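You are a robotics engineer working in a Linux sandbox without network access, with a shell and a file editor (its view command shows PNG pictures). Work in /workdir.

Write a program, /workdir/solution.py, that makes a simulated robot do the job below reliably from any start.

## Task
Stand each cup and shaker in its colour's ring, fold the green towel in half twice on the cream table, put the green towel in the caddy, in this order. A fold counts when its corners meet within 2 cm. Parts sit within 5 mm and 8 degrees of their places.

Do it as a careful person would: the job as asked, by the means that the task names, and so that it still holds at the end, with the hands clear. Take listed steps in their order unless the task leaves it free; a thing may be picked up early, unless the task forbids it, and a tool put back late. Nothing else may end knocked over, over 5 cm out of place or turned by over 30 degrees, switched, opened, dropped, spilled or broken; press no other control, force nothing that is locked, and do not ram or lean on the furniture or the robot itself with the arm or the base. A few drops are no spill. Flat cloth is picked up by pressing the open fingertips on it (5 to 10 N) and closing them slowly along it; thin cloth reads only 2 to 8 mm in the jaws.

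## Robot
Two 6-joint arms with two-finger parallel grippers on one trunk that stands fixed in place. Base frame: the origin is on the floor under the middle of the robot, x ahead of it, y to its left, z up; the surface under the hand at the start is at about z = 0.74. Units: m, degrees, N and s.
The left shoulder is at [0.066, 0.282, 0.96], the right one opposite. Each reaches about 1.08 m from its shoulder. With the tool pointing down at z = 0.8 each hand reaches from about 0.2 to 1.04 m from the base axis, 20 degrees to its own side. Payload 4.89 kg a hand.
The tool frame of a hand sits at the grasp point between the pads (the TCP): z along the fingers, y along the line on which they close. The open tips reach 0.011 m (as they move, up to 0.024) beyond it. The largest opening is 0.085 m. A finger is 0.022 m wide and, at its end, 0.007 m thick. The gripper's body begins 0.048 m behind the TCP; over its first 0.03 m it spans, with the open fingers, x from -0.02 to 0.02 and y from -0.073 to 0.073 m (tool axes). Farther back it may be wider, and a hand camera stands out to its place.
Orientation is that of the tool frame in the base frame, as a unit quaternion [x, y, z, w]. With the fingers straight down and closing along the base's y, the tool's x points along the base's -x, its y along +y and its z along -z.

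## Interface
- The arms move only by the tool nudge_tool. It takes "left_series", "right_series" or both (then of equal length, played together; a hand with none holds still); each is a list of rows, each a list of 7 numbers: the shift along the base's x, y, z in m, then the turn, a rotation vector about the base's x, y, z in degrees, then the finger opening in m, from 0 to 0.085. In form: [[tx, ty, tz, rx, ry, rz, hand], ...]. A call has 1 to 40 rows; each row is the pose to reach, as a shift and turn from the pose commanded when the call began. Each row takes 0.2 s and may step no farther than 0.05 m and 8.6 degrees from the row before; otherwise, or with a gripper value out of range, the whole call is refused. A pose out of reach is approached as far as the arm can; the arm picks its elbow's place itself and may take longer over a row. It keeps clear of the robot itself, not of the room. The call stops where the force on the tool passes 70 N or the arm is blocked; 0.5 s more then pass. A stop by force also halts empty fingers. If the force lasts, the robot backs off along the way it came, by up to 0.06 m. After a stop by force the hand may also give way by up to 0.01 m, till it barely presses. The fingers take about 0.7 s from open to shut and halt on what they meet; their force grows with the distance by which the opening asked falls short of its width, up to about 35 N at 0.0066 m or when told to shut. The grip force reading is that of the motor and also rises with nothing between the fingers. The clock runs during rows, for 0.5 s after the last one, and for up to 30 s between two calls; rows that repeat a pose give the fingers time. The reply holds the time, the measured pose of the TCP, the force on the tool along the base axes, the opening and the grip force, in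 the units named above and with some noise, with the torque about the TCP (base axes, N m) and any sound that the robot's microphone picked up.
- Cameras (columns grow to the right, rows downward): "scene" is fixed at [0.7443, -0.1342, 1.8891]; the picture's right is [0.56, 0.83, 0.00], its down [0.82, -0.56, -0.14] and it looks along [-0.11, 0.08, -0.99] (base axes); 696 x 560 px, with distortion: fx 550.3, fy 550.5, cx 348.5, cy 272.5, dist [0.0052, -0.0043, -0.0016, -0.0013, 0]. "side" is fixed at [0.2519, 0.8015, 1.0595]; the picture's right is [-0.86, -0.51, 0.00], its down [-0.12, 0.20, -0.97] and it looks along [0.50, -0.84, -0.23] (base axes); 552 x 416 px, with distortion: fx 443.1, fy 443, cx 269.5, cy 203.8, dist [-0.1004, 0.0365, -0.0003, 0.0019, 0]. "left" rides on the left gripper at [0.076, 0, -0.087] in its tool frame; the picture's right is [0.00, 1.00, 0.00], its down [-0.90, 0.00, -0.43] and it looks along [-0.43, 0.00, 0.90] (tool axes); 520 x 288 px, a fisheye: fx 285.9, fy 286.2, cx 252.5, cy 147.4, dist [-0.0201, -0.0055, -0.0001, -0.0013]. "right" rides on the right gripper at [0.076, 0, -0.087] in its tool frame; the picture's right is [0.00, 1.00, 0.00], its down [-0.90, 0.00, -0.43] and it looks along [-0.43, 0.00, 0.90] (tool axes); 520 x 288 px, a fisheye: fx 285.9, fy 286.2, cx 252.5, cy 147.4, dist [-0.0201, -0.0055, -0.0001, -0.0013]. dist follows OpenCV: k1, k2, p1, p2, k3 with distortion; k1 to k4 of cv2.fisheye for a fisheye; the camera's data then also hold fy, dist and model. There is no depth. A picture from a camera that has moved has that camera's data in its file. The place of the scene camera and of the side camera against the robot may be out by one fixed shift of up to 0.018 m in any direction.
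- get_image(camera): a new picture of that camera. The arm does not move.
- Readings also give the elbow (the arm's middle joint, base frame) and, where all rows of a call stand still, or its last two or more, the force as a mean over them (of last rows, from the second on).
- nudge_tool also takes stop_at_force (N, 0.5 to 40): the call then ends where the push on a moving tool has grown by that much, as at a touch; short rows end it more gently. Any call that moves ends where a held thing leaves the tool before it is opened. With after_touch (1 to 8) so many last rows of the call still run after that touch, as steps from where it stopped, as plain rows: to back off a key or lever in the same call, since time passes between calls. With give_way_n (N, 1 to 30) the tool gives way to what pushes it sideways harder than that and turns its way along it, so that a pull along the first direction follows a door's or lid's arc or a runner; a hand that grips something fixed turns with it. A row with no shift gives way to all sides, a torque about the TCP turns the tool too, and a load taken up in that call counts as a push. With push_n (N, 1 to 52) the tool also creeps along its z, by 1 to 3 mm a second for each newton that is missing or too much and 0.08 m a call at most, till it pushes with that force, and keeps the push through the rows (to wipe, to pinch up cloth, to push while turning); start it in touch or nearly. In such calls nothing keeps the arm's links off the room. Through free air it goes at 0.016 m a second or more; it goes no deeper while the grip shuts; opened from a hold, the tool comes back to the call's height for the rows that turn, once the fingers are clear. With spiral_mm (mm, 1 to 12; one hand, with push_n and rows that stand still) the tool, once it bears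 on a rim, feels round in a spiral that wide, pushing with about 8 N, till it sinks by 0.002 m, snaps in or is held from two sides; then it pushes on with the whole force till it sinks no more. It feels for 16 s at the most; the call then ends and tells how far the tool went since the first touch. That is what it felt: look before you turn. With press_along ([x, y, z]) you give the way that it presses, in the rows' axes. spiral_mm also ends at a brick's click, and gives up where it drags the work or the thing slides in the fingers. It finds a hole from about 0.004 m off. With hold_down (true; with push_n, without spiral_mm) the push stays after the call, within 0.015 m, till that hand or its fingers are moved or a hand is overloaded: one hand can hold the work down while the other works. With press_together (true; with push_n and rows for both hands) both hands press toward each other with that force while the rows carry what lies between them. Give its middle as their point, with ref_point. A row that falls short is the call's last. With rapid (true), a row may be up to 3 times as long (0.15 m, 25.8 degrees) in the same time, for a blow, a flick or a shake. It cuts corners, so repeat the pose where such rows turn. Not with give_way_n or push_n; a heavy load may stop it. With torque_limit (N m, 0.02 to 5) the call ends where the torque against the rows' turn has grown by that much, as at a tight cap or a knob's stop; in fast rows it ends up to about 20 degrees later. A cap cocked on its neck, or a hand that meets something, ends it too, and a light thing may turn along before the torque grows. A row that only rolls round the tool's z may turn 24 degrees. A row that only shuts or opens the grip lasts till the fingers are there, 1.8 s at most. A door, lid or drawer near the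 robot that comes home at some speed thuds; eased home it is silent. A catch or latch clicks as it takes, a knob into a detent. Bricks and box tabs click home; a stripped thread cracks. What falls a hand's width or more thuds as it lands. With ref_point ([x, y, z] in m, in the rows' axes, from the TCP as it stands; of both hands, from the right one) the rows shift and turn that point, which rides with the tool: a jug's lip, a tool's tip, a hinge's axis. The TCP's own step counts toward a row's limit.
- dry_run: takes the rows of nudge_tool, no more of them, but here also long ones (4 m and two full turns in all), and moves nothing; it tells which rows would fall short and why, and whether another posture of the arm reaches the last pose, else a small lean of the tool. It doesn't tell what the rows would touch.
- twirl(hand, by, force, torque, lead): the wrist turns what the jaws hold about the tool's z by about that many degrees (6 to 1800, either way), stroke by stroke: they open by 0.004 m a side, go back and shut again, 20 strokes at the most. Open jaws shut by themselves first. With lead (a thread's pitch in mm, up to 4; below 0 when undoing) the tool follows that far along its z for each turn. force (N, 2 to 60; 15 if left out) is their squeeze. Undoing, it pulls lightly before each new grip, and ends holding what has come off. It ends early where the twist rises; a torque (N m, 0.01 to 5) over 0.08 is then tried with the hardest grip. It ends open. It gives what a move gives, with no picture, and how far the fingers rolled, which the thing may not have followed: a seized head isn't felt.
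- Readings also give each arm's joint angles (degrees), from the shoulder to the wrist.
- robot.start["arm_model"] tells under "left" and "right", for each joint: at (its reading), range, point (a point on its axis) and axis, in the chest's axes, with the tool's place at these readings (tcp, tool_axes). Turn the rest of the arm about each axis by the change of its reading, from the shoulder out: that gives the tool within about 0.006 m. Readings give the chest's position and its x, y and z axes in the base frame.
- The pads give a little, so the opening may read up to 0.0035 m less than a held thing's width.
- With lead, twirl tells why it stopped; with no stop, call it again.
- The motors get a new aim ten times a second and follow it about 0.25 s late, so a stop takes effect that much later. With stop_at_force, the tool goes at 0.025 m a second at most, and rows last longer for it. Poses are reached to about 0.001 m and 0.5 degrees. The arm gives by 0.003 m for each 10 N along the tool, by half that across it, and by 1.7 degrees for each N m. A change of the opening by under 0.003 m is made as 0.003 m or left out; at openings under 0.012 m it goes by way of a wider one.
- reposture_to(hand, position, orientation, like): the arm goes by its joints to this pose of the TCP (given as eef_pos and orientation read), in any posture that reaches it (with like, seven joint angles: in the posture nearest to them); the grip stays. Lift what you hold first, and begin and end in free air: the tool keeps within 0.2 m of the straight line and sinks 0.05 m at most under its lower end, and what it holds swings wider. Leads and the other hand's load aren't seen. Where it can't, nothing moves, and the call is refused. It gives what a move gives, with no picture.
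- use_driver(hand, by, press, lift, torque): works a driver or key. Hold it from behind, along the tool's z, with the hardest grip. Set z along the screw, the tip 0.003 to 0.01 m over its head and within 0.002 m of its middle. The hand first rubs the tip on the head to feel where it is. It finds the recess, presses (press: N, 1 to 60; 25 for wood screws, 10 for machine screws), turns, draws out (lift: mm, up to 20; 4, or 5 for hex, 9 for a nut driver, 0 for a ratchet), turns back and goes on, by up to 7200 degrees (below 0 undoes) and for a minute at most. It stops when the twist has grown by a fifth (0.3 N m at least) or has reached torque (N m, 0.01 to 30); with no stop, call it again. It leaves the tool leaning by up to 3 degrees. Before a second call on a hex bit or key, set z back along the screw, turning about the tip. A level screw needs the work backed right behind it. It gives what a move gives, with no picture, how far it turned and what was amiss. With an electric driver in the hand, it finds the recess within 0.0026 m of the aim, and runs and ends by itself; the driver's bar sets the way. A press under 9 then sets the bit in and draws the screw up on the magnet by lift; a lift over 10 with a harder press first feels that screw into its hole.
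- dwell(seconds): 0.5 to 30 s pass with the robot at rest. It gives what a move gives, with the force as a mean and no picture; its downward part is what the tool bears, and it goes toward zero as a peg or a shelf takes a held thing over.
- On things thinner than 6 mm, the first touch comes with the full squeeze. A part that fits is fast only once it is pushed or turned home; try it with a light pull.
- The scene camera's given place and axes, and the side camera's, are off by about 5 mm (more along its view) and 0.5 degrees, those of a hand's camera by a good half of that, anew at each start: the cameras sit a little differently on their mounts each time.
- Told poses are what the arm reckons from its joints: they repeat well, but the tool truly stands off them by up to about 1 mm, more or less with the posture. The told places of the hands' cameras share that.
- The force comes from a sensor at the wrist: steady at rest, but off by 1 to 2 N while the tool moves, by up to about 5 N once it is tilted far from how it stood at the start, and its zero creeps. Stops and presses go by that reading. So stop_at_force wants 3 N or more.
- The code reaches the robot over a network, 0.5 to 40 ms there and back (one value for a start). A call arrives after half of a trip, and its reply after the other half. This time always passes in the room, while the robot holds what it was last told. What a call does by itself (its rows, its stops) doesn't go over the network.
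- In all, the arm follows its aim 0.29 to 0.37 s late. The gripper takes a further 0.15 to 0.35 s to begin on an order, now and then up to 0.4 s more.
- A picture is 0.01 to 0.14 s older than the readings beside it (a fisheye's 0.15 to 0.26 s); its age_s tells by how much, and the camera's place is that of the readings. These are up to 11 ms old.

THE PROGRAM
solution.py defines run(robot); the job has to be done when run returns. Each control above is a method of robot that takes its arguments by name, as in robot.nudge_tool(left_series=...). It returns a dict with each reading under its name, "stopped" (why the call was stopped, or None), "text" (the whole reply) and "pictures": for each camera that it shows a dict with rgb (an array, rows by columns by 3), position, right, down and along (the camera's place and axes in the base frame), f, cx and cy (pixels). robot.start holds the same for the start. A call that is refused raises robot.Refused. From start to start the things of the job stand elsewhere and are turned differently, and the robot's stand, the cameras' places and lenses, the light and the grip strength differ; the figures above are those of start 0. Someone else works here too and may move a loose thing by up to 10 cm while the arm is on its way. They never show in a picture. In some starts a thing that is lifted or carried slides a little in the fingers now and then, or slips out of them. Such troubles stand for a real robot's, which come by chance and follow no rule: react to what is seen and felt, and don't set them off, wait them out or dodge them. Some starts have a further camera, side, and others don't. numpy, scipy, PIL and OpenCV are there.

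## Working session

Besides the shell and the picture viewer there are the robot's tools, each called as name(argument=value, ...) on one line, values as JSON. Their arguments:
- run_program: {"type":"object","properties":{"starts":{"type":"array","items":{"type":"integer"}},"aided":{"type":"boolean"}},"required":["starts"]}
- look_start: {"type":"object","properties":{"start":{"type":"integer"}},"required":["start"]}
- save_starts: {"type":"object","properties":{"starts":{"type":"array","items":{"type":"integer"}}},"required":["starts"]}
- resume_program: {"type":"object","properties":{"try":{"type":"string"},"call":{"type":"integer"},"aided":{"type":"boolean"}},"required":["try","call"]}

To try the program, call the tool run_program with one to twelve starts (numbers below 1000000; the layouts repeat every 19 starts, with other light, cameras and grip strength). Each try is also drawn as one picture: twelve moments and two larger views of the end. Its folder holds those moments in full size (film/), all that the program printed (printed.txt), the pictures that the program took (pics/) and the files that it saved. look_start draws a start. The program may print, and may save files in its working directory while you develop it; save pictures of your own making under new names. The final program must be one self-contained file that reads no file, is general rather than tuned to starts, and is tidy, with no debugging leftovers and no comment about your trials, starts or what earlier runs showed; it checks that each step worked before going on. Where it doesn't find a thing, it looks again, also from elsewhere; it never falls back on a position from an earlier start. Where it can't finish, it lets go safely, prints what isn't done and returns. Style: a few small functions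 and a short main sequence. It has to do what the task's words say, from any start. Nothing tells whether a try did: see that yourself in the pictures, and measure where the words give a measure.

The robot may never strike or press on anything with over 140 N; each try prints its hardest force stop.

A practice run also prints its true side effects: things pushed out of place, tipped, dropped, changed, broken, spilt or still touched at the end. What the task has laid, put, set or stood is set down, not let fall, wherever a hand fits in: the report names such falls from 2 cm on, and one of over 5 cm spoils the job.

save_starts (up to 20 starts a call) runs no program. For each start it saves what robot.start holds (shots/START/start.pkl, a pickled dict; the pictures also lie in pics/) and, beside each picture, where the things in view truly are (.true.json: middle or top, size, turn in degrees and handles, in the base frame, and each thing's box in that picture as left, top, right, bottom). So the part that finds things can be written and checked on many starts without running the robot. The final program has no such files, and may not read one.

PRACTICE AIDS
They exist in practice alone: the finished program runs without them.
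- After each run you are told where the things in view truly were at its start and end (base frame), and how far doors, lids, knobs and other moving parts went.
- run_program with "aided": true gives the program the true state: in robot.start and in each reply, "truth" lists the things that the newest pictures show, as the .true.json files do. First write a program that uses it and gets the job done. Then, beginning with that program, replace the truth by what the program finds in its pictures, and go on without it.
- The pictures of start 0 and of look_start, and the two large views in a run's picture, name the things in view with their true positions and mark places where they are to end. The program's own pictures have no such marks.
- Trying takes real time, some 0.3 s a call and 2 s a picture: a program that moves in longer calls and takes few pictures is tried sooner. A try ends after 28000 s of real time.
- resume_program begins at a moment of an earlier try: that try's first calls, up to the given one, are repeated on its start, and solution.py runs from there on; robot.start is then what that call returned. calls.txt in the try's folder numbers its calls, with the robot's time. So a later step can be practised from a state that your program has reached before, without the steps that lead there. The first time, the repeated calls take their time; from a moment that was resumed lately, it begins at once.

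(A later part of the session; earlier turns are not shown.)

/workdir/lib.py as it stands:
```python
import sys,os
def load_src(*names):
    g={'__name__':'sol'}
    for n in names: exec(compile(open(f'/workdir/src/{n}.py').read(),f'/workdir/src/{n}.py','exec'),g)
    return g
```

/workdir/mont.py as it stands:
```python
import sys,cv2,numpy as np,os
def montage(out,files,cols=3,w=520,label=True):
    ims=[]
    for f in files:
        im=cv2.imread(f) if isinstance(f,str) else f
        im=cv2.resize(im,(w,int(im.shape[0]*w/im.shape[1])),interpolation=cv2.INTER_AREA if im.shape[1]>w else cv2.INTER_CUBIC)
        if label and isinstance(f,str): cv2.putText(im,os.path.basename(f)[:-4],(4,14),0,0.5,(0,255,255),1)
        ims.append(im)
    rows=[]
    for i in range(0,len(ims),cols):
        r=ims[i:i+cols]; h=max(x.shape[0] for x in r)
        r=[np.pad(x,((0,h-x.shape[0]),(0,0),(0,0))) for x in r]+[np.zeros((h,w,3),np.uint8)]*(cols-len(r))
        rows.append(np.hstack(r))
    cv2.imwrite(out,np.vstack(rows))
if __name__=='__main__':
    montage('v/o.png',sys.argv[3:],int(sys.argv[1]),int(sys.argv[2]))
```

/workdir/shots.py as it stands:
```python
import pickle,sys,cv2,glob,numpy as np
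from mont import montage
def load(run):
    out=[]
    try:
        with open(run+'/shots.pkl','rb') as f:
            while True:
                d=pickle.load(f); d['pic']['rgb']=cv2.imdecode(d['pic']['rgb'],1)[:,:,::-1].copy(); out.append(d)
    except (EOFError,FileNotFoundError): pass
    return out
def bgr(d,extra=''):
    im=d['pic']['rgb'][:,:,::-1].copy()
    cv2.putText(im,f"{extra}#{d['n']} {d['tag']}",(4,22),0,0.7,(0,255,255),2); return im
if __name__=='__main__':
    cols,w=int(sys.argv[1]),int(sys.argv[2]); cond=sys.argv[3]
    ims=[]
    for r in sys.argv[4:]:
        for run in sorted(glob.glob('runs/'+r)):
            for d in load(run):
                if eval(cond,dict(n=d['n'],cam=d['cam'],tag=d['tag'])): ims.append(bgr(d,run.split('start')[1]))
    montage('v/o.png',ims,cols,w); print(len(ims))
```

```bash
cd /workdir && cat src/room.py src/handle.py; cat tu.py
```

```text
# ---------------------------------------------------------------- what is where

class Room(Rig):
    """The robot with its cameras calibrated, and what is known about the things on the table."""

    def __init__(self, robot):
        super().__init__(robot)
        pictures = robot.start["pictures"]
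        self.table = find_table(pictures["scene"])
        self.white = table_colours(pictures, self.table)
        self.mount = {h: find_mount([pictures[h]], [self.measured(h)]) for h in HANDS}
        self.grid = Grid(self.table, TABLE_HALF + 0.02, 0.005)
        self.board = self.towel = np.zeros(self.grid.xy.shape[:2], bool)
        self.caddy = self.rings = None
        self.loose, self.placed, self.pinches = {}, set(), {}

    def look(self, *cameras):
        views = []
        for camera, picture in zip(cameras, self.pictures(*cameras)):
            hands = {h: opened(self.measured(h), min(self.width(h), FULL_OPEN)) for h in HANDS}
            if camera in HANDS:
                picture = mounted(picture, hands[camera], self.mount[camera])
            views.append(View(picture, self.white[camera], hands.values()))
        return views

    def travel(self, hand, goal):
        if self.go(hand, *route(self.at[hand], goal, self.table)):
            raise Mishap("the arm was stopped on its way")

    def park(self, *hands):
        rests = {h: rest_pose(h, self.table) for h in hands}
        paths = {h: route(self.at[h], q, self.table) for h, q in rests.items() if norm(self.at[h][:3] - q[:3]) > 0.01}
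        if paths:
            self.move(paths)

    def overview(self):
        self.park(*HANDS)
        views = self.look("scene")
        self.note_flat_things(views)
        return views

    def note_flat_things(self, views):
        """Keeps track of where the towel and the board lie."""
        seen = sum(self.grid.view(view.picture, view.clear, TABLE_Z) for view in views) > 0.99
        teal = overhead(self.grid, views, lambda view: view.likeness("board") * view.clear, TABLE_Z + 0.008) > 0.45
        self.towel = towel_mask(self.grid, views, TABLE_Z + 0.005)
        self.board = np.where(seen & ~self.towel, ndimage.binary_opening(teal, iterations=3), self.board)

    def seated(self, piece):
        """The piece standing in its ring."""
        return piece.resting(self.caddy.world(RINGS[self.rings[piece.name]]), UP, CADDY_FLOOR)

    def note(self, piece):
        self.forget(piece)
        if piece.tilt < 8 and norm((piece.centre - self.seated(piece).centre) * (1, 1, 0.5)) < 0.006:
            self.placed.add(piece.name)
        else:
            self.loose[piece.name] = piece

    def forget(self, piece):
        self.loose.pop(piece.name, None)
        self.placed.discard(piece.name)

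    def missing(self):
        return [piece for piece in PIECES if piece.name not in self.loose and piece.name not in self.placed]

    def others(self, piece=None):
        known = [*self.loose.values(), *(self.seated(p) for p in PIECES if p.name in self.placed)]
        return [other for other in known if piece is None or other.name != piece.name]

    def clouds(self, piece=None):
        """What a hand has to keep clear of while it handles that piece, and by how much."""
        others = [other.cloud() for other in self.others(piece)]
        return [(cKDTree(self.caddy.cloud()), 0.004)] + ([(cKDTree(np.vstack(others)), 0.012)] if others else [])

    def in_caddy(self, xy):
        return (abs(turned(xy - self.caddy.centre, -self.caddy.yaw)) < CADDY_HALF).all(axis=-1)

    def clearance(self, taken=False):
        """For each cell of the grid, how far it lies inside the free part of the table."""
        taken = taken | self.board | self.in_caddy(self.grid.xy) | (abs(self.grid.xy - self.table) > TABLE_HALF).any(axis=-1)
        return (ndimage.distance_transform_edt(~taken) - ndimage.distance_transform_edt(taken)) * self.grid.cell


def look_around(room, spot, distance=0.28, yaws=(-90, 0, 90)):
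    """Views of that spot from several sides, by the nearer hand."""
    hand = "left" if spot[1] > room.table[1] else "right"
    room.park(OTHER[hand])
    views = []
    for yaw in sorted(yaws, key=lambda yaw: yaw * np.sign(room.at[hand][5] + 1e-3), reverse=True):
        q = view_pose(hand, at_height(spot, TABLE_Z + 0.025), distance, yaw, room.table)
        if q is not None and not room.go(hand, *route(room.at[hand], q, room.table)):
            views += room.look(hand)
    return views


def locate_caddy(room):
    """Finds the caddy in the overview and measures it from near by."""
    for distance in (0.25, 0.3, 0.2):
        rough = find_caddy(room.overview(), Grid(room.table, TABLE_HALF, 0.004), np.arange(-180, 180, 6))
        views = look_around(room, rough.world(RINGS.mean(axis=0)), distance, [0])
        if views:
            room.caddy = find_caddy(views, Grid(rough.centre, 0.3, 0.004), rough.yaw + np.arange(-9, 10, 3))
            room.caddy, agreement = room.caddy.fitted([views[0].without([p.cloud() for p in room.others()])])
            if agreement > 0.6:
                room.rings = room.rings or room.caddy.ring_numbers(views[0])
                return
    raise Failed("the caddy's rings were not found")


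def search_spots(room, hint):
    """Where to look for missing pieces: near the hint, where the overview shows their colours, then everywhere."""
    if hint is not None:
        yield hint
    views = room.overview()
    area = ~room.towel & ~room.in_caddy(room.grid.xy) & (abs(room.grid.xy - room.table) < TABLE_HALF - 0.02).all(axis=-1)
    spots = [spot for p in room.missing() if p.colour in HUES for spot in likely_spots(p.colour, views, room.grid, area, 1)]
    if spots:
        yield from [np.median(spots, axis=0), *spots]
    yield from (room.table + (x, y) for y in (0.42, 0.14, -0.14, -0.42) for x in (-0.22, 0.0, 0.22))


def locate_pieces(room, hint):
    """Looks until it is known where every cup and shaker is."""
    visited = []
    for spot in search_spots(room, hint) if room.missing() else ():
        if any(norm(spot - other) < 0.06 for other in visited):
            continue
        visited.append(spot)
        views = look_around(room, spot)
        low, high = np.maximum(spot - 0.25, room.table - TABLE_HALF), np.minimum(spot + 0.25, room.table + TABLE_HALF)
        for piece in room.missing() if views else ():
            score, found = find_piece(piece, views, Grid((low + high) / 2, (high - low) / 2, 0.005), room.others())
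            if score > 0.25:
                room.note(found)
        if not room.missing():
            return
    if room.missing():
        raise Failed("not found: " + ", ".join(piece.name for piece in room.missing()))


# ---------------------------------------------------------------- moving cups and shakers

ORIGIN = pose((0, 0), 0)


def riding(piece, before, after):
    """Where a held piece is after the hand has gone from one pose to another."""
    turn = rotation(after) * rotation(before).inv()
    return replace(piece, centre=after[:3] + turn.apply(piece.centre - before[:3]), axis=turn.apply(piece.axis))


def taking(q, piece, goal):
    """Where the hand at q has to go to bring a held piece to goal."""
    turn = Rot.align_vectors([goal.axis], [piece.axis])[0]
    return pose_of(goal.centre + turn.apply(q[:3] - piece.centre), turn * rotation(q), q[6], q[5])


def holds(room, hand, piece):
    return abs(room.width(hand) - 2 * piece.radius + 0.0007) < 0.003


def spare_spot(room, piece):
    """A free place between the arms for setting the piece down and taking it anew."""
    reach = np.min([norm(room.grid.xy - shoulder(h)[:2]) for h in HANDS], axis=0)
    taken = room.towel | (abs(reach - 0.61) > 0.31)
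    for other in room.others(piece):
        taken |= norm(room.grid.xy - other.centre[:2]) < 0.03
    merit = np.minimum(room.clearance(taken), 0.13) - 0.1 * norm(room.grid.xy - room.table - (-0.22, 0))
    return room.grid.xy.reshape(-1, 2)[np.argmax(merit)]


def best_move(room, piece, shunned):
    """The cheapest next move for the piece: into its ring, or first to a spare spot, stood up or laid toward the robot."""
    clouds, spot = room.clouds(piece), spare_spot(room, piece)
    goals = (room.seated(piece), piece.resting(spot), piece.resting(spot, piece.lying(180)))
    leaves = {h: [grasps(h, goal, 0.01, room.table, clouds) for goal in goals] for h in HANDS}
    at_ring = min(leaves[h][0][1].min() for h in HANDS)
    waiting = IMPOSSIBLE * (at_ring > IMPOSSIBLE and not room.in_caddy(piece.centre[:2]))
    extras = (3.0 * (piece.tilt > 45) - min(at_ring, 5), 0.4 + waiting, 1.6 + waiting)
    moves = []
    for hand in HANDS:
        takes, take_cost = grasps(hand, piece, 0.022, room.table, clouds, shunned)
        for goal, (poses, cost), extra in zip(goals, leaves[hand], extras):
            best = np.argmin(take_cost + cost)
            moves.append((take_cost[best] + cost[best] + extra, hand, piece, goal, takes[best], poses[best]))
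    return min(moves, key=lambda move: move[0])


def look_closely(room, hand, piece):
    """The piece as the hand's camera now shows it."""
    score, seen = refitted(piece, [room.look(hand)[0].without([other.cloud() for other in room.others(piece)])])
    if score < 0.17 or norm(seen.centre - piece.centre) > 0.02 or seen.axis @ piece.axis < 0.93:
        raise Mishap(f"the {piece.name} is not where it was")
    return seen


def take(room, hand, piece, q):
    """Grips the piece in that pose; returns it as it would be with the hand at ORIGIN."""
    room.travel(hand, hover(q))
    seen = look_closely(room, hand, piece)
    q = taking(q, piece, seen)
    room.go(hand, 0.6 * hover(q) + 0.4 * q)
    if not room.go(hand, q, stop_at_force=6):
        room.grip([hand], 2 * piece.radius - 0.007)
    if room.at[hand][6] > 2 * piece.radius or not holds(room, hand, piece):
        let_go(room, hand, q[6])
        raise Mishap(f"the {piece.name} was not gripped")
    load = riding(seen, room.measured(hand), ORIGIN)
    return replace(load, centre=load.centre * (1, 0, 1), axis=unit(load.axis * (1, 0, 1)))


def let_go(room, hand, opening):
    room.grip([hand], opening)
    room.go(hand, hover(room.at[hand]))


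def low_route(room, hand, load, goal):
    """A way to over the goal that keeps the hand and its load as low as the things on the table allow."""
    corners = route(room.at[hand], over(goal), room.table)[:-1] or [over(room.at[hand]), over(goal)]
    poses = np.vstack([np.linspace(a, b, int(norm(b[:2] - a[:2]) / 0.04) + 2)[:-1] for a, b in zip(corners, corners[1:])] + corners[-1:])
    spheres = np.vstack([hand_spheres(goal[6]), np.pad(DOWN.apply(load.cloud()[::5]), ((0, 0), (0, 1)))])
    centres = poses[:, None, :3] + np.einsum("nij,kj->nki", rotation(poses).as_matrix(), spheres[:, :3])
    heap = at_height(room.grid.xy[room.towel], TABLE_Z + 0.05)
    things = cKDTree(np.vstack([heap, room.caddy.cloud(), *(other.cloud() for other in room.others(load))]))
    lifts = np.arange(0.05, -0.1, -0.01)
    moved = centres + lifts[:, None, None, None] * UP
    gaps = np.minimum(things.query(moved, distance_upper_bound=0.1)[0], moved[..., 2] - TABLE_Z) - spheres[:, 3]
    lowest = np.maximum(np.cumprod(gaps.min(axis=-1) > 0.022, axis=0).sum(axis=0) - 1, 0)
    return raised(poses, ndimage.maximum_filter1d(lifts[lowest], 5))


def bring(room, hand, load, goal):
    """Carries the load to that pose of the hand, and feels its way down at the end."""
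    goal = opened(goal, room.at[hand][6])
    for _ in range(3):
        stop = room.go(hand, *low_route(room, hand, load, goal)) or room.go(hand, goal, stop_at_force=5)
        if not holds(room, hand, load):
            raise Mishap(f"the {load.name} slipped")
        if "left the tool" not in (stop or ""):
            break
    if stop:
        raise Mishap("the arm was stopped on its way")


def look_in_hand(room, hand, load):
    """Measures how the load sits in the fingers, which it may have slid in; returns it and the view."""
    view, q = room.look(hand)[0], room.measured(hand)
    piece, (x, y, z) = riding(load, ORIGIN, q), rotation(q).as_matrix().T
    guesses = [piece.moved(-slide * UP, turn * y) for slide in (0, 0.005, 0.011) for turn in (0, -0.08, 0.08, -0.2, 0.2)]
    fits = [guess.fitted([view], np.array([0.001 * x, 0.002 * z]), np.array([(0.04 if i else 0.006) * y]))
            for i, guess in enumerate(guesses)]
    scores = [fit.match([view]) * (0.75 if i else 1.0) for i, fit in enumerate(fits)]
    return riding(fits[np.argmax(scores)], q, ORIGIN), view


def set_down(room, hand, load, goal):
    """Lowers the load onto goal till it bears; on the rim of a ring it feels round for the hole."""
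    q = taking(room.at[hand], riding(load, ORIGIN, room.at[hand]), goal)
    room.go(hand, shifted(room.at[hand], q[:2] - room.at[hand][:2]), raised(q, room.at[hand][2] - q[2]), hold=1)
    stop = room.go(hand, raised(q, 0.005), step=0.003, stop_at_force=4)
    if stop and room.at[hand][2] > q[2] + 0.012 and room.in_caddy(goal.centre[:2]) and holds(room, hand, load):
        room.go(hand, room.at[hand], hold=2, push_n=8, spiral_mm=4, press_along=[0, 0, -1])
        room.at[hand] = room.measured(hand)
        stop = room.at[hand][2] > q[2] + 0.018
    if not stop:
        room.go(hand, raised(room.at[hand], q[2] - 0.008 - room.at[hand][2]), step=0.002, stop_at_force=4)
    if not holds(room, hand, load):
        raise Mishap(f"the {load.name} slipped")
    return room.at[hand][2] < q[2] + 0.012


def insert(room, hand, load, q):
    """Brings the load over its ring, measures both, and puts it in."""
    bring(room, hand, load, raised(q, 0.044))
    for _ in range(3):
        load, view = look_in_hand(room, hand, load)
        hidden = [riding(load, ORIGIN, room.at[hand]), *room.others(load)]
        caddy, agreement = room.caddy.fitted([view.without([piece.cloud() for piece in hidden])])
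        if agreement < 0.5:
            break
        room.caddy, above = caddy, room.at[hand]
        if set_down(room, hand, load, room.seated(load)):
            return
        room.go(hand, raised(room.at[hand], above[2] - room.at[hand][2]))
    raise Mishap(f"the {load.name} did not go into its ring")


def put_aside(room, hand, load):
    """Sets what the hand still holds down on a spare spot."""
    q = shifted(room.at[hand], spare_spot(room, load) - room.at[hand][:2])
    held = riding(load, ORIGIN, q)
    goal = held.resting(held.centre, held.axis)
    bring(room, hand, load, raised(taking(q, held, goal), 0.02))
    set_down(room, hand, load, goal)
    let_go(room, hand, 2 * load.radius + 0.015)


def move_piece(room, hand, piece, goal, take_at, leave_at):
    room.park(OTHER[hand])
    load = take(room, hand, piece, take_at)
    room.forget(piece)
    try:
        if room.in_caddy(goal.centre[:2]):
            insert(room, hand, load, leave_at)
            goal = room.seated(piece)
        else:
            bring(room, hand, load, raised(leave_at, 0.02))
            set_down(room, hand, look_in_hand(room, hand, load)[0], goal)
    except Mishap:
        if holds(room, hand, load):
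            put_aside(room, hand, load)
        raise
    let_go(room, hand, leave_at[6])
    room.note(look_closely(room, hand, goal))


def check_rings(room):
    """Looks at the rings again, and forgets the pieces that do not stand in them."""
    locate_caddy(room)
    views = look_around(room, room.caddy.world(RINGS.mean(axis=0)), 0.2)
    for piece in room.others():
        score, seen = refitted(piece, [view.without([other.cloud() for other in room.others(piece)]) for view in views])
        room.note(seen) if score > 0.15 else room.forget(piece)


def stand_pieces(room):
    """Moves cups and shakers, always the easiest next, until each is seen standing in its ring."""
    locate_caddy(room)
    hint, shunned, mishaps = None, [], Counter()
    for _ in range(70):
        locate_pieces(room, hint)
        if not room.loose:
            check_rings(room)
            if len(room.placed) == len(PIECES):
                return
            hint = room.caddy.centre
            continue
        moves = [best_move(room, piece, shunned) for piece in room.loose.values()]
        cost, hand, piece, *move = min(moves, key=lambda m: m[0] + 1.0 * (m[2].kind == "shaker") + 0.3 * mishaps[m[2].name])
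        if cost >= IMPOSSIBLE - 5 * room.in_caddy(move[0].centre[:2]):
            raise Failed("no hand can get at: " + ", ".join(room.loose))
        try:
            move_piece(room, hand, piece, *move)
        except Mishap as mishap:
            print("Trying again:", mishap)
            mishaps[piece.name] += 1
            shunned.append(move[1])
            hint = room.at[hand][:2]
            for other in list(room.loose.values()):
                if other.name == piece.name or norm(other.centre[:2] - hint) < 0.25:
                    room.forget(other)
            room.go(hand, over(room.at[hand]))
            if "ring" in str(mishap):
                locate_caddy(room)
    raise Failed("too many mishaps with the cups and shakers")
import numpy as np,cv2,pickle,glob,time,sys
from lib import load_src
from shots import load
from mont import montage
import os
globals().update({k:v for k,v in load_src(*os.environ.get('SRC','core vision pieces').split()).items() if k!='__name__'})
np.set_printoptions(precision=1,suppress=True,linewidth=220)
NAMES = {'red cup': 'red picnic cup', 'yellow cup': 'yellow picnic cup', 'blue cup': 'blue picnic cup', 'orange cup': 'orange picnic cup',
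         'white shaker': 'salt shaker', 'black shaker': 'pepper shaker', 'green shaker': 'herb shaker', 'purple shaker': 'spice shaker'}
def q_of(d,h): r=d['read']; return pose_of(np.array(r[h+'_eef_pos']),Rot.from_quat(r[h+'_orientation']),min(r[h+'_width'],0.085))
def truth(D): return {x['name']+(' top' if 'top' in x and x['name']=='caddy' else ''):x for d in D for x in d['truth'] or []}
def draw(v,pieces,k=1.5):
    im=cv2.resize(v.picture['rgb'][:,:,::-1],None,fx=k,fy=k)
    for p in pieces:
        if p is None: continue
        c,s=p.outlines(v)
        for x in c[s]: cv2.circle(im,tuple(np.round((x+.5)*k-.5).astype(int).tolist()),0,(255,0,255),-1)
    return im
```

```bash
cd /workdir && cat src/p5.py; for s in 0 1 2 3 4 5 6 7 8 9 10 11; do echo "--- $s"; grep -E '^(!!|== /move_piece [lr]|== /check_rings$|== /locate_pieces |FAIL|END)' runs/014_start$s/log.txt | cut -c1-130 | awk '{print}' | grep -v 'locate_pieces' | cut -c1-75 | head -60; done | head -330
```

```text
def run(robot):
    room = resumed(robot, '022_start4'); spot = np.array([0.63, -0.11])
    o = state(room, spot, 0)
    pinch(room, edge_pinches(room, o, 150)); spot = fold(room, 0)
    o = state(room, spot, 1); report(room)
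    classic(room, o); o = state(room, o.centre + 0.08 * heading(225), 2); report(room)
--- 0
!! look_closely Mishap the orange cup is not where it was
!! take Mishap the orange cup is not where it was
!! move_piece Mishap the orange cup is not where it was
!! look_closely Mishap the black shaker is not where it was
!! move_piece Mishap the black shaker is not where it was
!! look_closely Mishap the white shaker is not where it was
!! move_piece Mishap the white shaker is not where it was
FAILED Traceback (most recent call last):
--- 1
!! look_closely Mishap the orange cup is not where it was
!! take Mishap the orange cup is not where it was
!! move_piece Mishap the orange cup is not where it was
!! look_closely Mishap the white shaker is not where it was
!! move_piece Mishap the white shaker is not where it was
FAILED Traceback (most recent call last):
--- 2
!! look_closely Mishap the black shaker is not where it was
!! move_piece Mishap the black shaker is not where it was
FAILED Traceback (most recent call last):
--- 3
!! look_closely Mishap the black shaker is not where it was
!! move_piece Mishap the black shaker is not where it was
FAILED Traceback (most recent call last):
--- 4
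!! look_closely Mishap the white shaker is not where it was
!! move_piece Mishap the white shaker is not where it was
!! look_closely Mishap the black shaker is not where it was
!! move_piece Mishap the black shaker is not where it was
FAILED Traceback (most recent call last):
--- 5
!! look_closely Mishap the orange cup is not where it was
!! take Mishap the orange cup is not where it was
!! move_piece Mishap the orange cup is not where it was
!! look_closely Mishap the green shaker is not where it was
!! move_piece Mishap the green shaker is not where it was
!! look_closely Mishap the black shaker is not where it was
!! move_piece Mishap the black shaker is not where it was
!! look_closely Mishap the purple shaker is not where it was
!! move_piece Mishap the purple shaker is not where it was
FAILED Traceback (most recent call last):
!! stretch Mishap the towel slipped
!! lay_by_diagonal Mishap the towel slipped
--- 6
!! look_closely Mishap the black shaker is not where it was
!! move_piece Mishap the black shaker is not where it was
FAILED Traceback (most recent call last):
!! stretch Mishap the towel slipped
!! lay_by_edge Mishap the towel slipped
--- 7
!! look_closely Mishap the black shaker is not where it was
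!! move_piece Mishap the black shaker is not where it was
FAILED Traceback (most recent call last):
!! pinch Mishap the towel was not caught
!! lay_by_edge Mishap the towel was not caught
--- 8
!! look_closely Mishap the black shaker is not where it was
!! move_piece Mishap the black shaker is not where it was
FAILED Traceback (most recent call last):
--- 9
!! look_closely Mishap the white shaker is not where it was
!! move_piece Mishap the white shaker is not where it was
!! insert Mishap the black shaker did not go into its ring
!! move_piece Mishap the black shaker did not go into its ring
FAILED Traceback (most recent call last):
--- 10
!! bring Mishap the blue cup slipped
!! insert Mishap the blue cup slipped
!! move_piece Mishap the blue cup slipped
!! look_closely Mishap the black shaker is not where it was
!! move_piece Mishap the black shaker is not where it was
!! bring Mishap the purple shaker slipped
!! move_piece Mishap the purple shaker slipped
!! look_closely Mishap the purple shaker is not where it was
!! move_piece Mishap the purple shaker is not where it was
!! bring Mishap the white shaker slipped
!! move_piece Mishap the white shaker slipped
!! look_closely Mishap the white shaker is not where it was
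!! move_piece Mishap the white shaker is not where it was
!! look_closely Mishap the blue cup is not where it was
!! take Mishap the blue cup is not where it was
!! move_piece Mishap the blue cup is not where it was
!! look_closely Mishap the blue cup is not where it was
!! take Mishap the blue cup is not where it was
!! move_piece Mishap the blue cup is not where it was
!! look_closely Mishap the blue cup is not where it was
!! move_piece Mishap the blue cup is not where it was
FAILED Traceback (most recent call last):
--- 11
!! look_closely Mishap the orange cup is not where it was
!! take Mishap the orange cup is not where it was
!! move_piece Mishap the orange cup is not where it was
!! look_closely Mishap the green shaker is not where it was
!! move_piece Mishap the green shaker is not where it was
!! look_closely Mishap the black shaker is not where it was
!! move_piece Mishap the black shaker is not where it was
FAILED Traceback (most recent call last):
```

```bash
cd /workdir && python3 shots.py 5 400 "'move_piece/look_closely' in tag and 'take' not in tag" '014_start0' '014_start4' '014_start5' '014_start11'; grep -E '^(==|=>|!!)' runs/014_start0/log.txt | cut -c1-150 | head -70
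```

```text
49
== P/locate_caddy  
== P/locate_pieces  None 
== P/move_piece  right yellow cup [0.573, 0.392, 0.775] [0.0, 0.0, 1.0] yellow cup [0.842, -0.395, 0.781] [0.0, 0.0, 1.0] [0.569, 0.389, 0.795, -15.91
== P/move_piece/take  right yellow cup [0.573, 0.392, 0.775] [0.0, 0.0, 1.0] [0.569, 0.389, 0.795, -15.91, -15.91, 45.0, 0.079] 
== P/move_piece/take/look_closely  right yellow cup [0.573, 0.392, 0.775] [0.0, 0.0, 1.0] 
=> look_closely yellow cup [0.578, 0.393, 0.778] [0.0, 0.0, 1.0]
=> take yellow cup [-0.003, 0.0, -0.02] [0.384, -0.0, 0.923]
== P/move_piece/insert  right yellow cup [-0.003, 0.0, -0.02] [0.384, -0.0, 0.923] [0.838, -0.394, 0.801, -21.733, 5.823, -15.0, 0.067] 
== P/move_piece/insert/bring  right yellow cup [-0.003, 0.0, -0.02] [0.384, -0.0, 0.923] [0.838, -0.394, 0.845, -21.733, 5.823, -15.0, 0.067] 
== P/move_piece/insert/look_in_hand  right yellow cup [-0.003, 0.0, -0.02] [0.384, -0.0, 0.923] 
=> look_in_hand (yellow cup [-0.003, 0.0, -0.016] [0.385, -0.0, 0.923], )
== P/move_piece/insert/set_down  right yellow cup [-0.003, 0.0, -0.016] [0.385, -0.0, 0.923] yellow cup [0.843, -0.394, 0.781] [0.0, 0.0, 1.0] 
== P/move_piece/look_closely  right yellow cup [0.843, -0.394, 0.781] [0.0, 0.0, 1.0] 
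=> look_closely yellow cup [0.841, -0.392, 0.78] [0.0, 0.0, 1.0]
== P/locate_pieces  None 
== P/move_piece  right orange cup [0.659, 0.391, 0.775] [0.0, 0.0, 1.0] orange cup [0.843, -0.534, 0.781] [0.0, 0.0, 1.0] [0.657, 0.384, 0.793, -9.706
== P/move_piece/take  right orange cup [0.659, 0.391, 0.775] [0.0, 0.0, 1.0] [0.657, 0.384, 0.793, -9.706, -36.222, 75.0, 0.079] 
== P/move_piece/take/look_closely  right orange cup [0.659, 0.391, 0.775] [0.0, 0.0, 1.0] 
!! look_closely Mishap the orange cup is not where it was
!! take Mishap the orange cup is not where it was
!! move_piece Mishap the orange cup is not where it was
== P/locate_pieces  [0.651, 0.358] 
== P/move_piece  left red cup [0.749, 0.39, 0.775] [0.0, 0.0, 1.0] red cup [0.414, -0.028, 0.775] [0.0, 0.0, 1.0] [0.749, 0.39, 0.796, -0.0, -0.0, 0.0
== P/move_piece/take  left red cup [0.749, 0.39, 0.775] [0.0, 0.0, 1.0] [0.749, 0.39, 0.796, -0.0, -0.0, 0.0, 0.079] 
== P/move_piece/take/look_closely  left red cup [0.749, 0.39, 0.775] [0.0, 0.0, 1.0] 
=> look_closely red cup [0.743, 0.391, 0.784] [0.0, 0.0, 1.0]
=> take red cup [-0.001, 0.0, -0.021] [0.006, 0.0, 1.0]
== P/move_piece/bring  left red cup [-0.001, 0.0, -0.021] [0.006, 0.0, 1.0] [0.414, -0.028, 0.816, -0.0, -0.0, -45.0, 0.067] 
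== P/move_piece/look_in_hand  left red cup [-0.001, 0.0, -0.021] [0.006, 0.0, 1.0] 
=> look_in_hand (red cup [0.0, 0.0, -0.018] [0.008, -0.0, 1.0], )
== P/move_piece/set_down  left red cup [0.0, 0.0, -0.018] [0.008, -0.0, 1.0] red cup [0.414, -0.028, 0.775] [0.0, 0.0, 1.0] 
== P/move_piece/look_closely  left red cup [0.414, -0.028, 0.775] [0.0, 0.0, 1.0] 
=> look_closely red cup [0.413, -0.029, 0.775] [0.0, 0.0, 1.0]
== P/locate_pieces  [0.651, 0.358] 
== P/move_piece  right red cup [0.413, -0.029, 0.775] [0.0, 0.0, 1.0] red cup [0.843, -0.324, 0.781] [0.0, 0.0, 1.0] [0.413, -0.029, 0.796, -0.0, -0.0
== P/move_piece/take  right red cup [0.413, -0.029, 0.775] [0.0, 0.0, 1.0] [0.413, -0.029, 0.796, -0.0, -0.0, 30.0, 0.079] 
== P/move_piece/take/look_closely  right red cup [0.413, -0.029, 0.775] [0.0, 0.0, 1.0] 
=> look_closely red cup [0.414, -0.03, 0.775] [0.0, 0.0, 1.0]
=> take red cup [-0.0, 0.0, -0.021] [0.001, -0.0, 1.0]
== P/move_piece/insert  right red cup [-0.0, 0.0, -0.021] [0.001, -0.0, 1.0] [0.843, -0.324, 0.802, -0.0, -0.0, -60.0, 0.067] 
== P/move_piece/insert/bring  right red cup [-0.0, 0.0, -0.021] [0.001, -0.0, 1.0] [0.843, -0.324, 0.846, -0.0, -0.0, -60.0, 0.067] 
== P/move_piece/insert/look_in_hand  right red cup [-0.0, 0.0, -0.021] [0.001, -0.0, 1.0] 
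=> look_in_hand (red cup [-0.001, -0.0, -0.018] [0.003, -0.0, 1.0], )
== P/move_piece/insert/set_down  right red cup [-0.001, -0.0, -0.018] [0.003, -0.0, 1.0] red cup [0.844, -0.323, 0.781] [0.0, 0.0, 1.0] 
== P/move_piece/look_closely  right red cup [0.844, -0.323, 0.781] [0.0, 0.0, 1.0] 
=> look_closely red cup [0.843, -0.323, 0.78] [0.0, 0.0, 1.0]
== P/locate_pieces  [0.651, 0.358] 
== P/move_piece  left blue cup [0.89, 0.378, 0.781] [0.271, 0.006, 0.962] blue cup [0.414, -0.028, 0.775] [0.0, 0.0, 1.0] [0.893, 0.378, 0.802, 0.749,
== P/move_piece/take  left blue cup [0.89, 0.378, 0.781] [0.271, 0.006, 0.962] [0.893, 0.378, 0.802, 0.749, 0.017, 1.316, 0.079] 
== P/move_piece/take/look_closely  left blue cup [0.89, 0.378, 0.781] [0.271, 0.006, 0.962] 
=> look_closely blue cup [0.884, 0.378, 0.781] [0.274, 0.004, 0.962]
=> take blue cup [-0.003, -0.0, -0.02] [0.263, 0.0, 0.965]
== P/move_piece/bring  left blue cup [-0.003, -0.0, -0.02] [0.263, 0.0, 0.965] [0.412, -0.026, 0.815, -10.607, 10.607, -45.0, 0.067] 
== P/move_piece/look_in_hand  left blue cup [-0.003, -0.0, -0.02] [0.263, 0.0, 0.965] 
=> look_in_hand (blue cup [-0.002, 0.0, -0.021] [0.263, 0.0, 0.965], )
== P/move_piece/set_down  left blue cup [-0.002, 0.0, -0.021] [0.263, 0.0, 0.965] blue cup [0.414, -0.028, 0.775] [0.0, 0.0, 1.0] 
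== P/move_piece/look_closely  left blue cup [0.414, -0.028, 0.775] [0.0, 0.0, 1.0] 
=> look_closely blue cup [0.414, -0.029, 0.775] [0.0, 0.0, 1.0]
== P/locate_pieces  [0.651, 0.358] 
== P/move_piece  right blue cup [0.414, -0.029, 0.775] [0.0, 0.0, 1.0] blue cup [0.844, -0.463, 0.781] [0.0, 0.0, 1.0] [0.41, -0.031, 0.795, -19.486, 
== P/move_piece/take  right blue cup [0.414, -0.029, 0.775] [0.0, 0.0, 1.0] [0.41, -0.031, 0.795, -19.486, -11.25, 30.0, 0.079] 
== P/move_piece/take/look_closely  right blue cup [0.414, -0.029, 0.775] [0.0, 0.0, 1.0] 
=> look_closely blue cup [0.415, -0.028, 0.775] [0.0, 0.0, 1.0]
=> take blue cup [-0.003, -0.0, -0.02] [0.383, -0.0, 0.924]
== P/move_piece/insert  right blue cup [-0.003, -0.0, -0.02] [0.383, -0.0, 0.924] [0.842, -0.459, 0.801, -5.823, 21.733, -75.0, 0.067] 
== P/move_piece/insert/bring  right blue cup [-0.003, -0.0, -0.02] [0.383, -0.0, 0.924] [0.842, -0.459, 0.845, -5.823, 21.733, -75.0, 0.067] 
== P/move_piece/insert/look_in_hand  right blue cup [-0.003, -0.0, -0.02] [0.383, -0.0, 0.924] 
=> look_in_hand (blue cup [-0.004, -0.0, -0.02] [0.386, 0.0, 0.923], )
== P/move_piece/insert/set_down  right blue cup [-0.004, -0.0, -0.02] [0.386, 0.0, 0.923] blue cup [0.844, -0.463, 0.781] [0.0, 0.0, 1.0] 
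== P/move_piece/look_closely  right blue cup [0.844, -0.463, 0.781] [0.0, 0.0, 1.0] 
```

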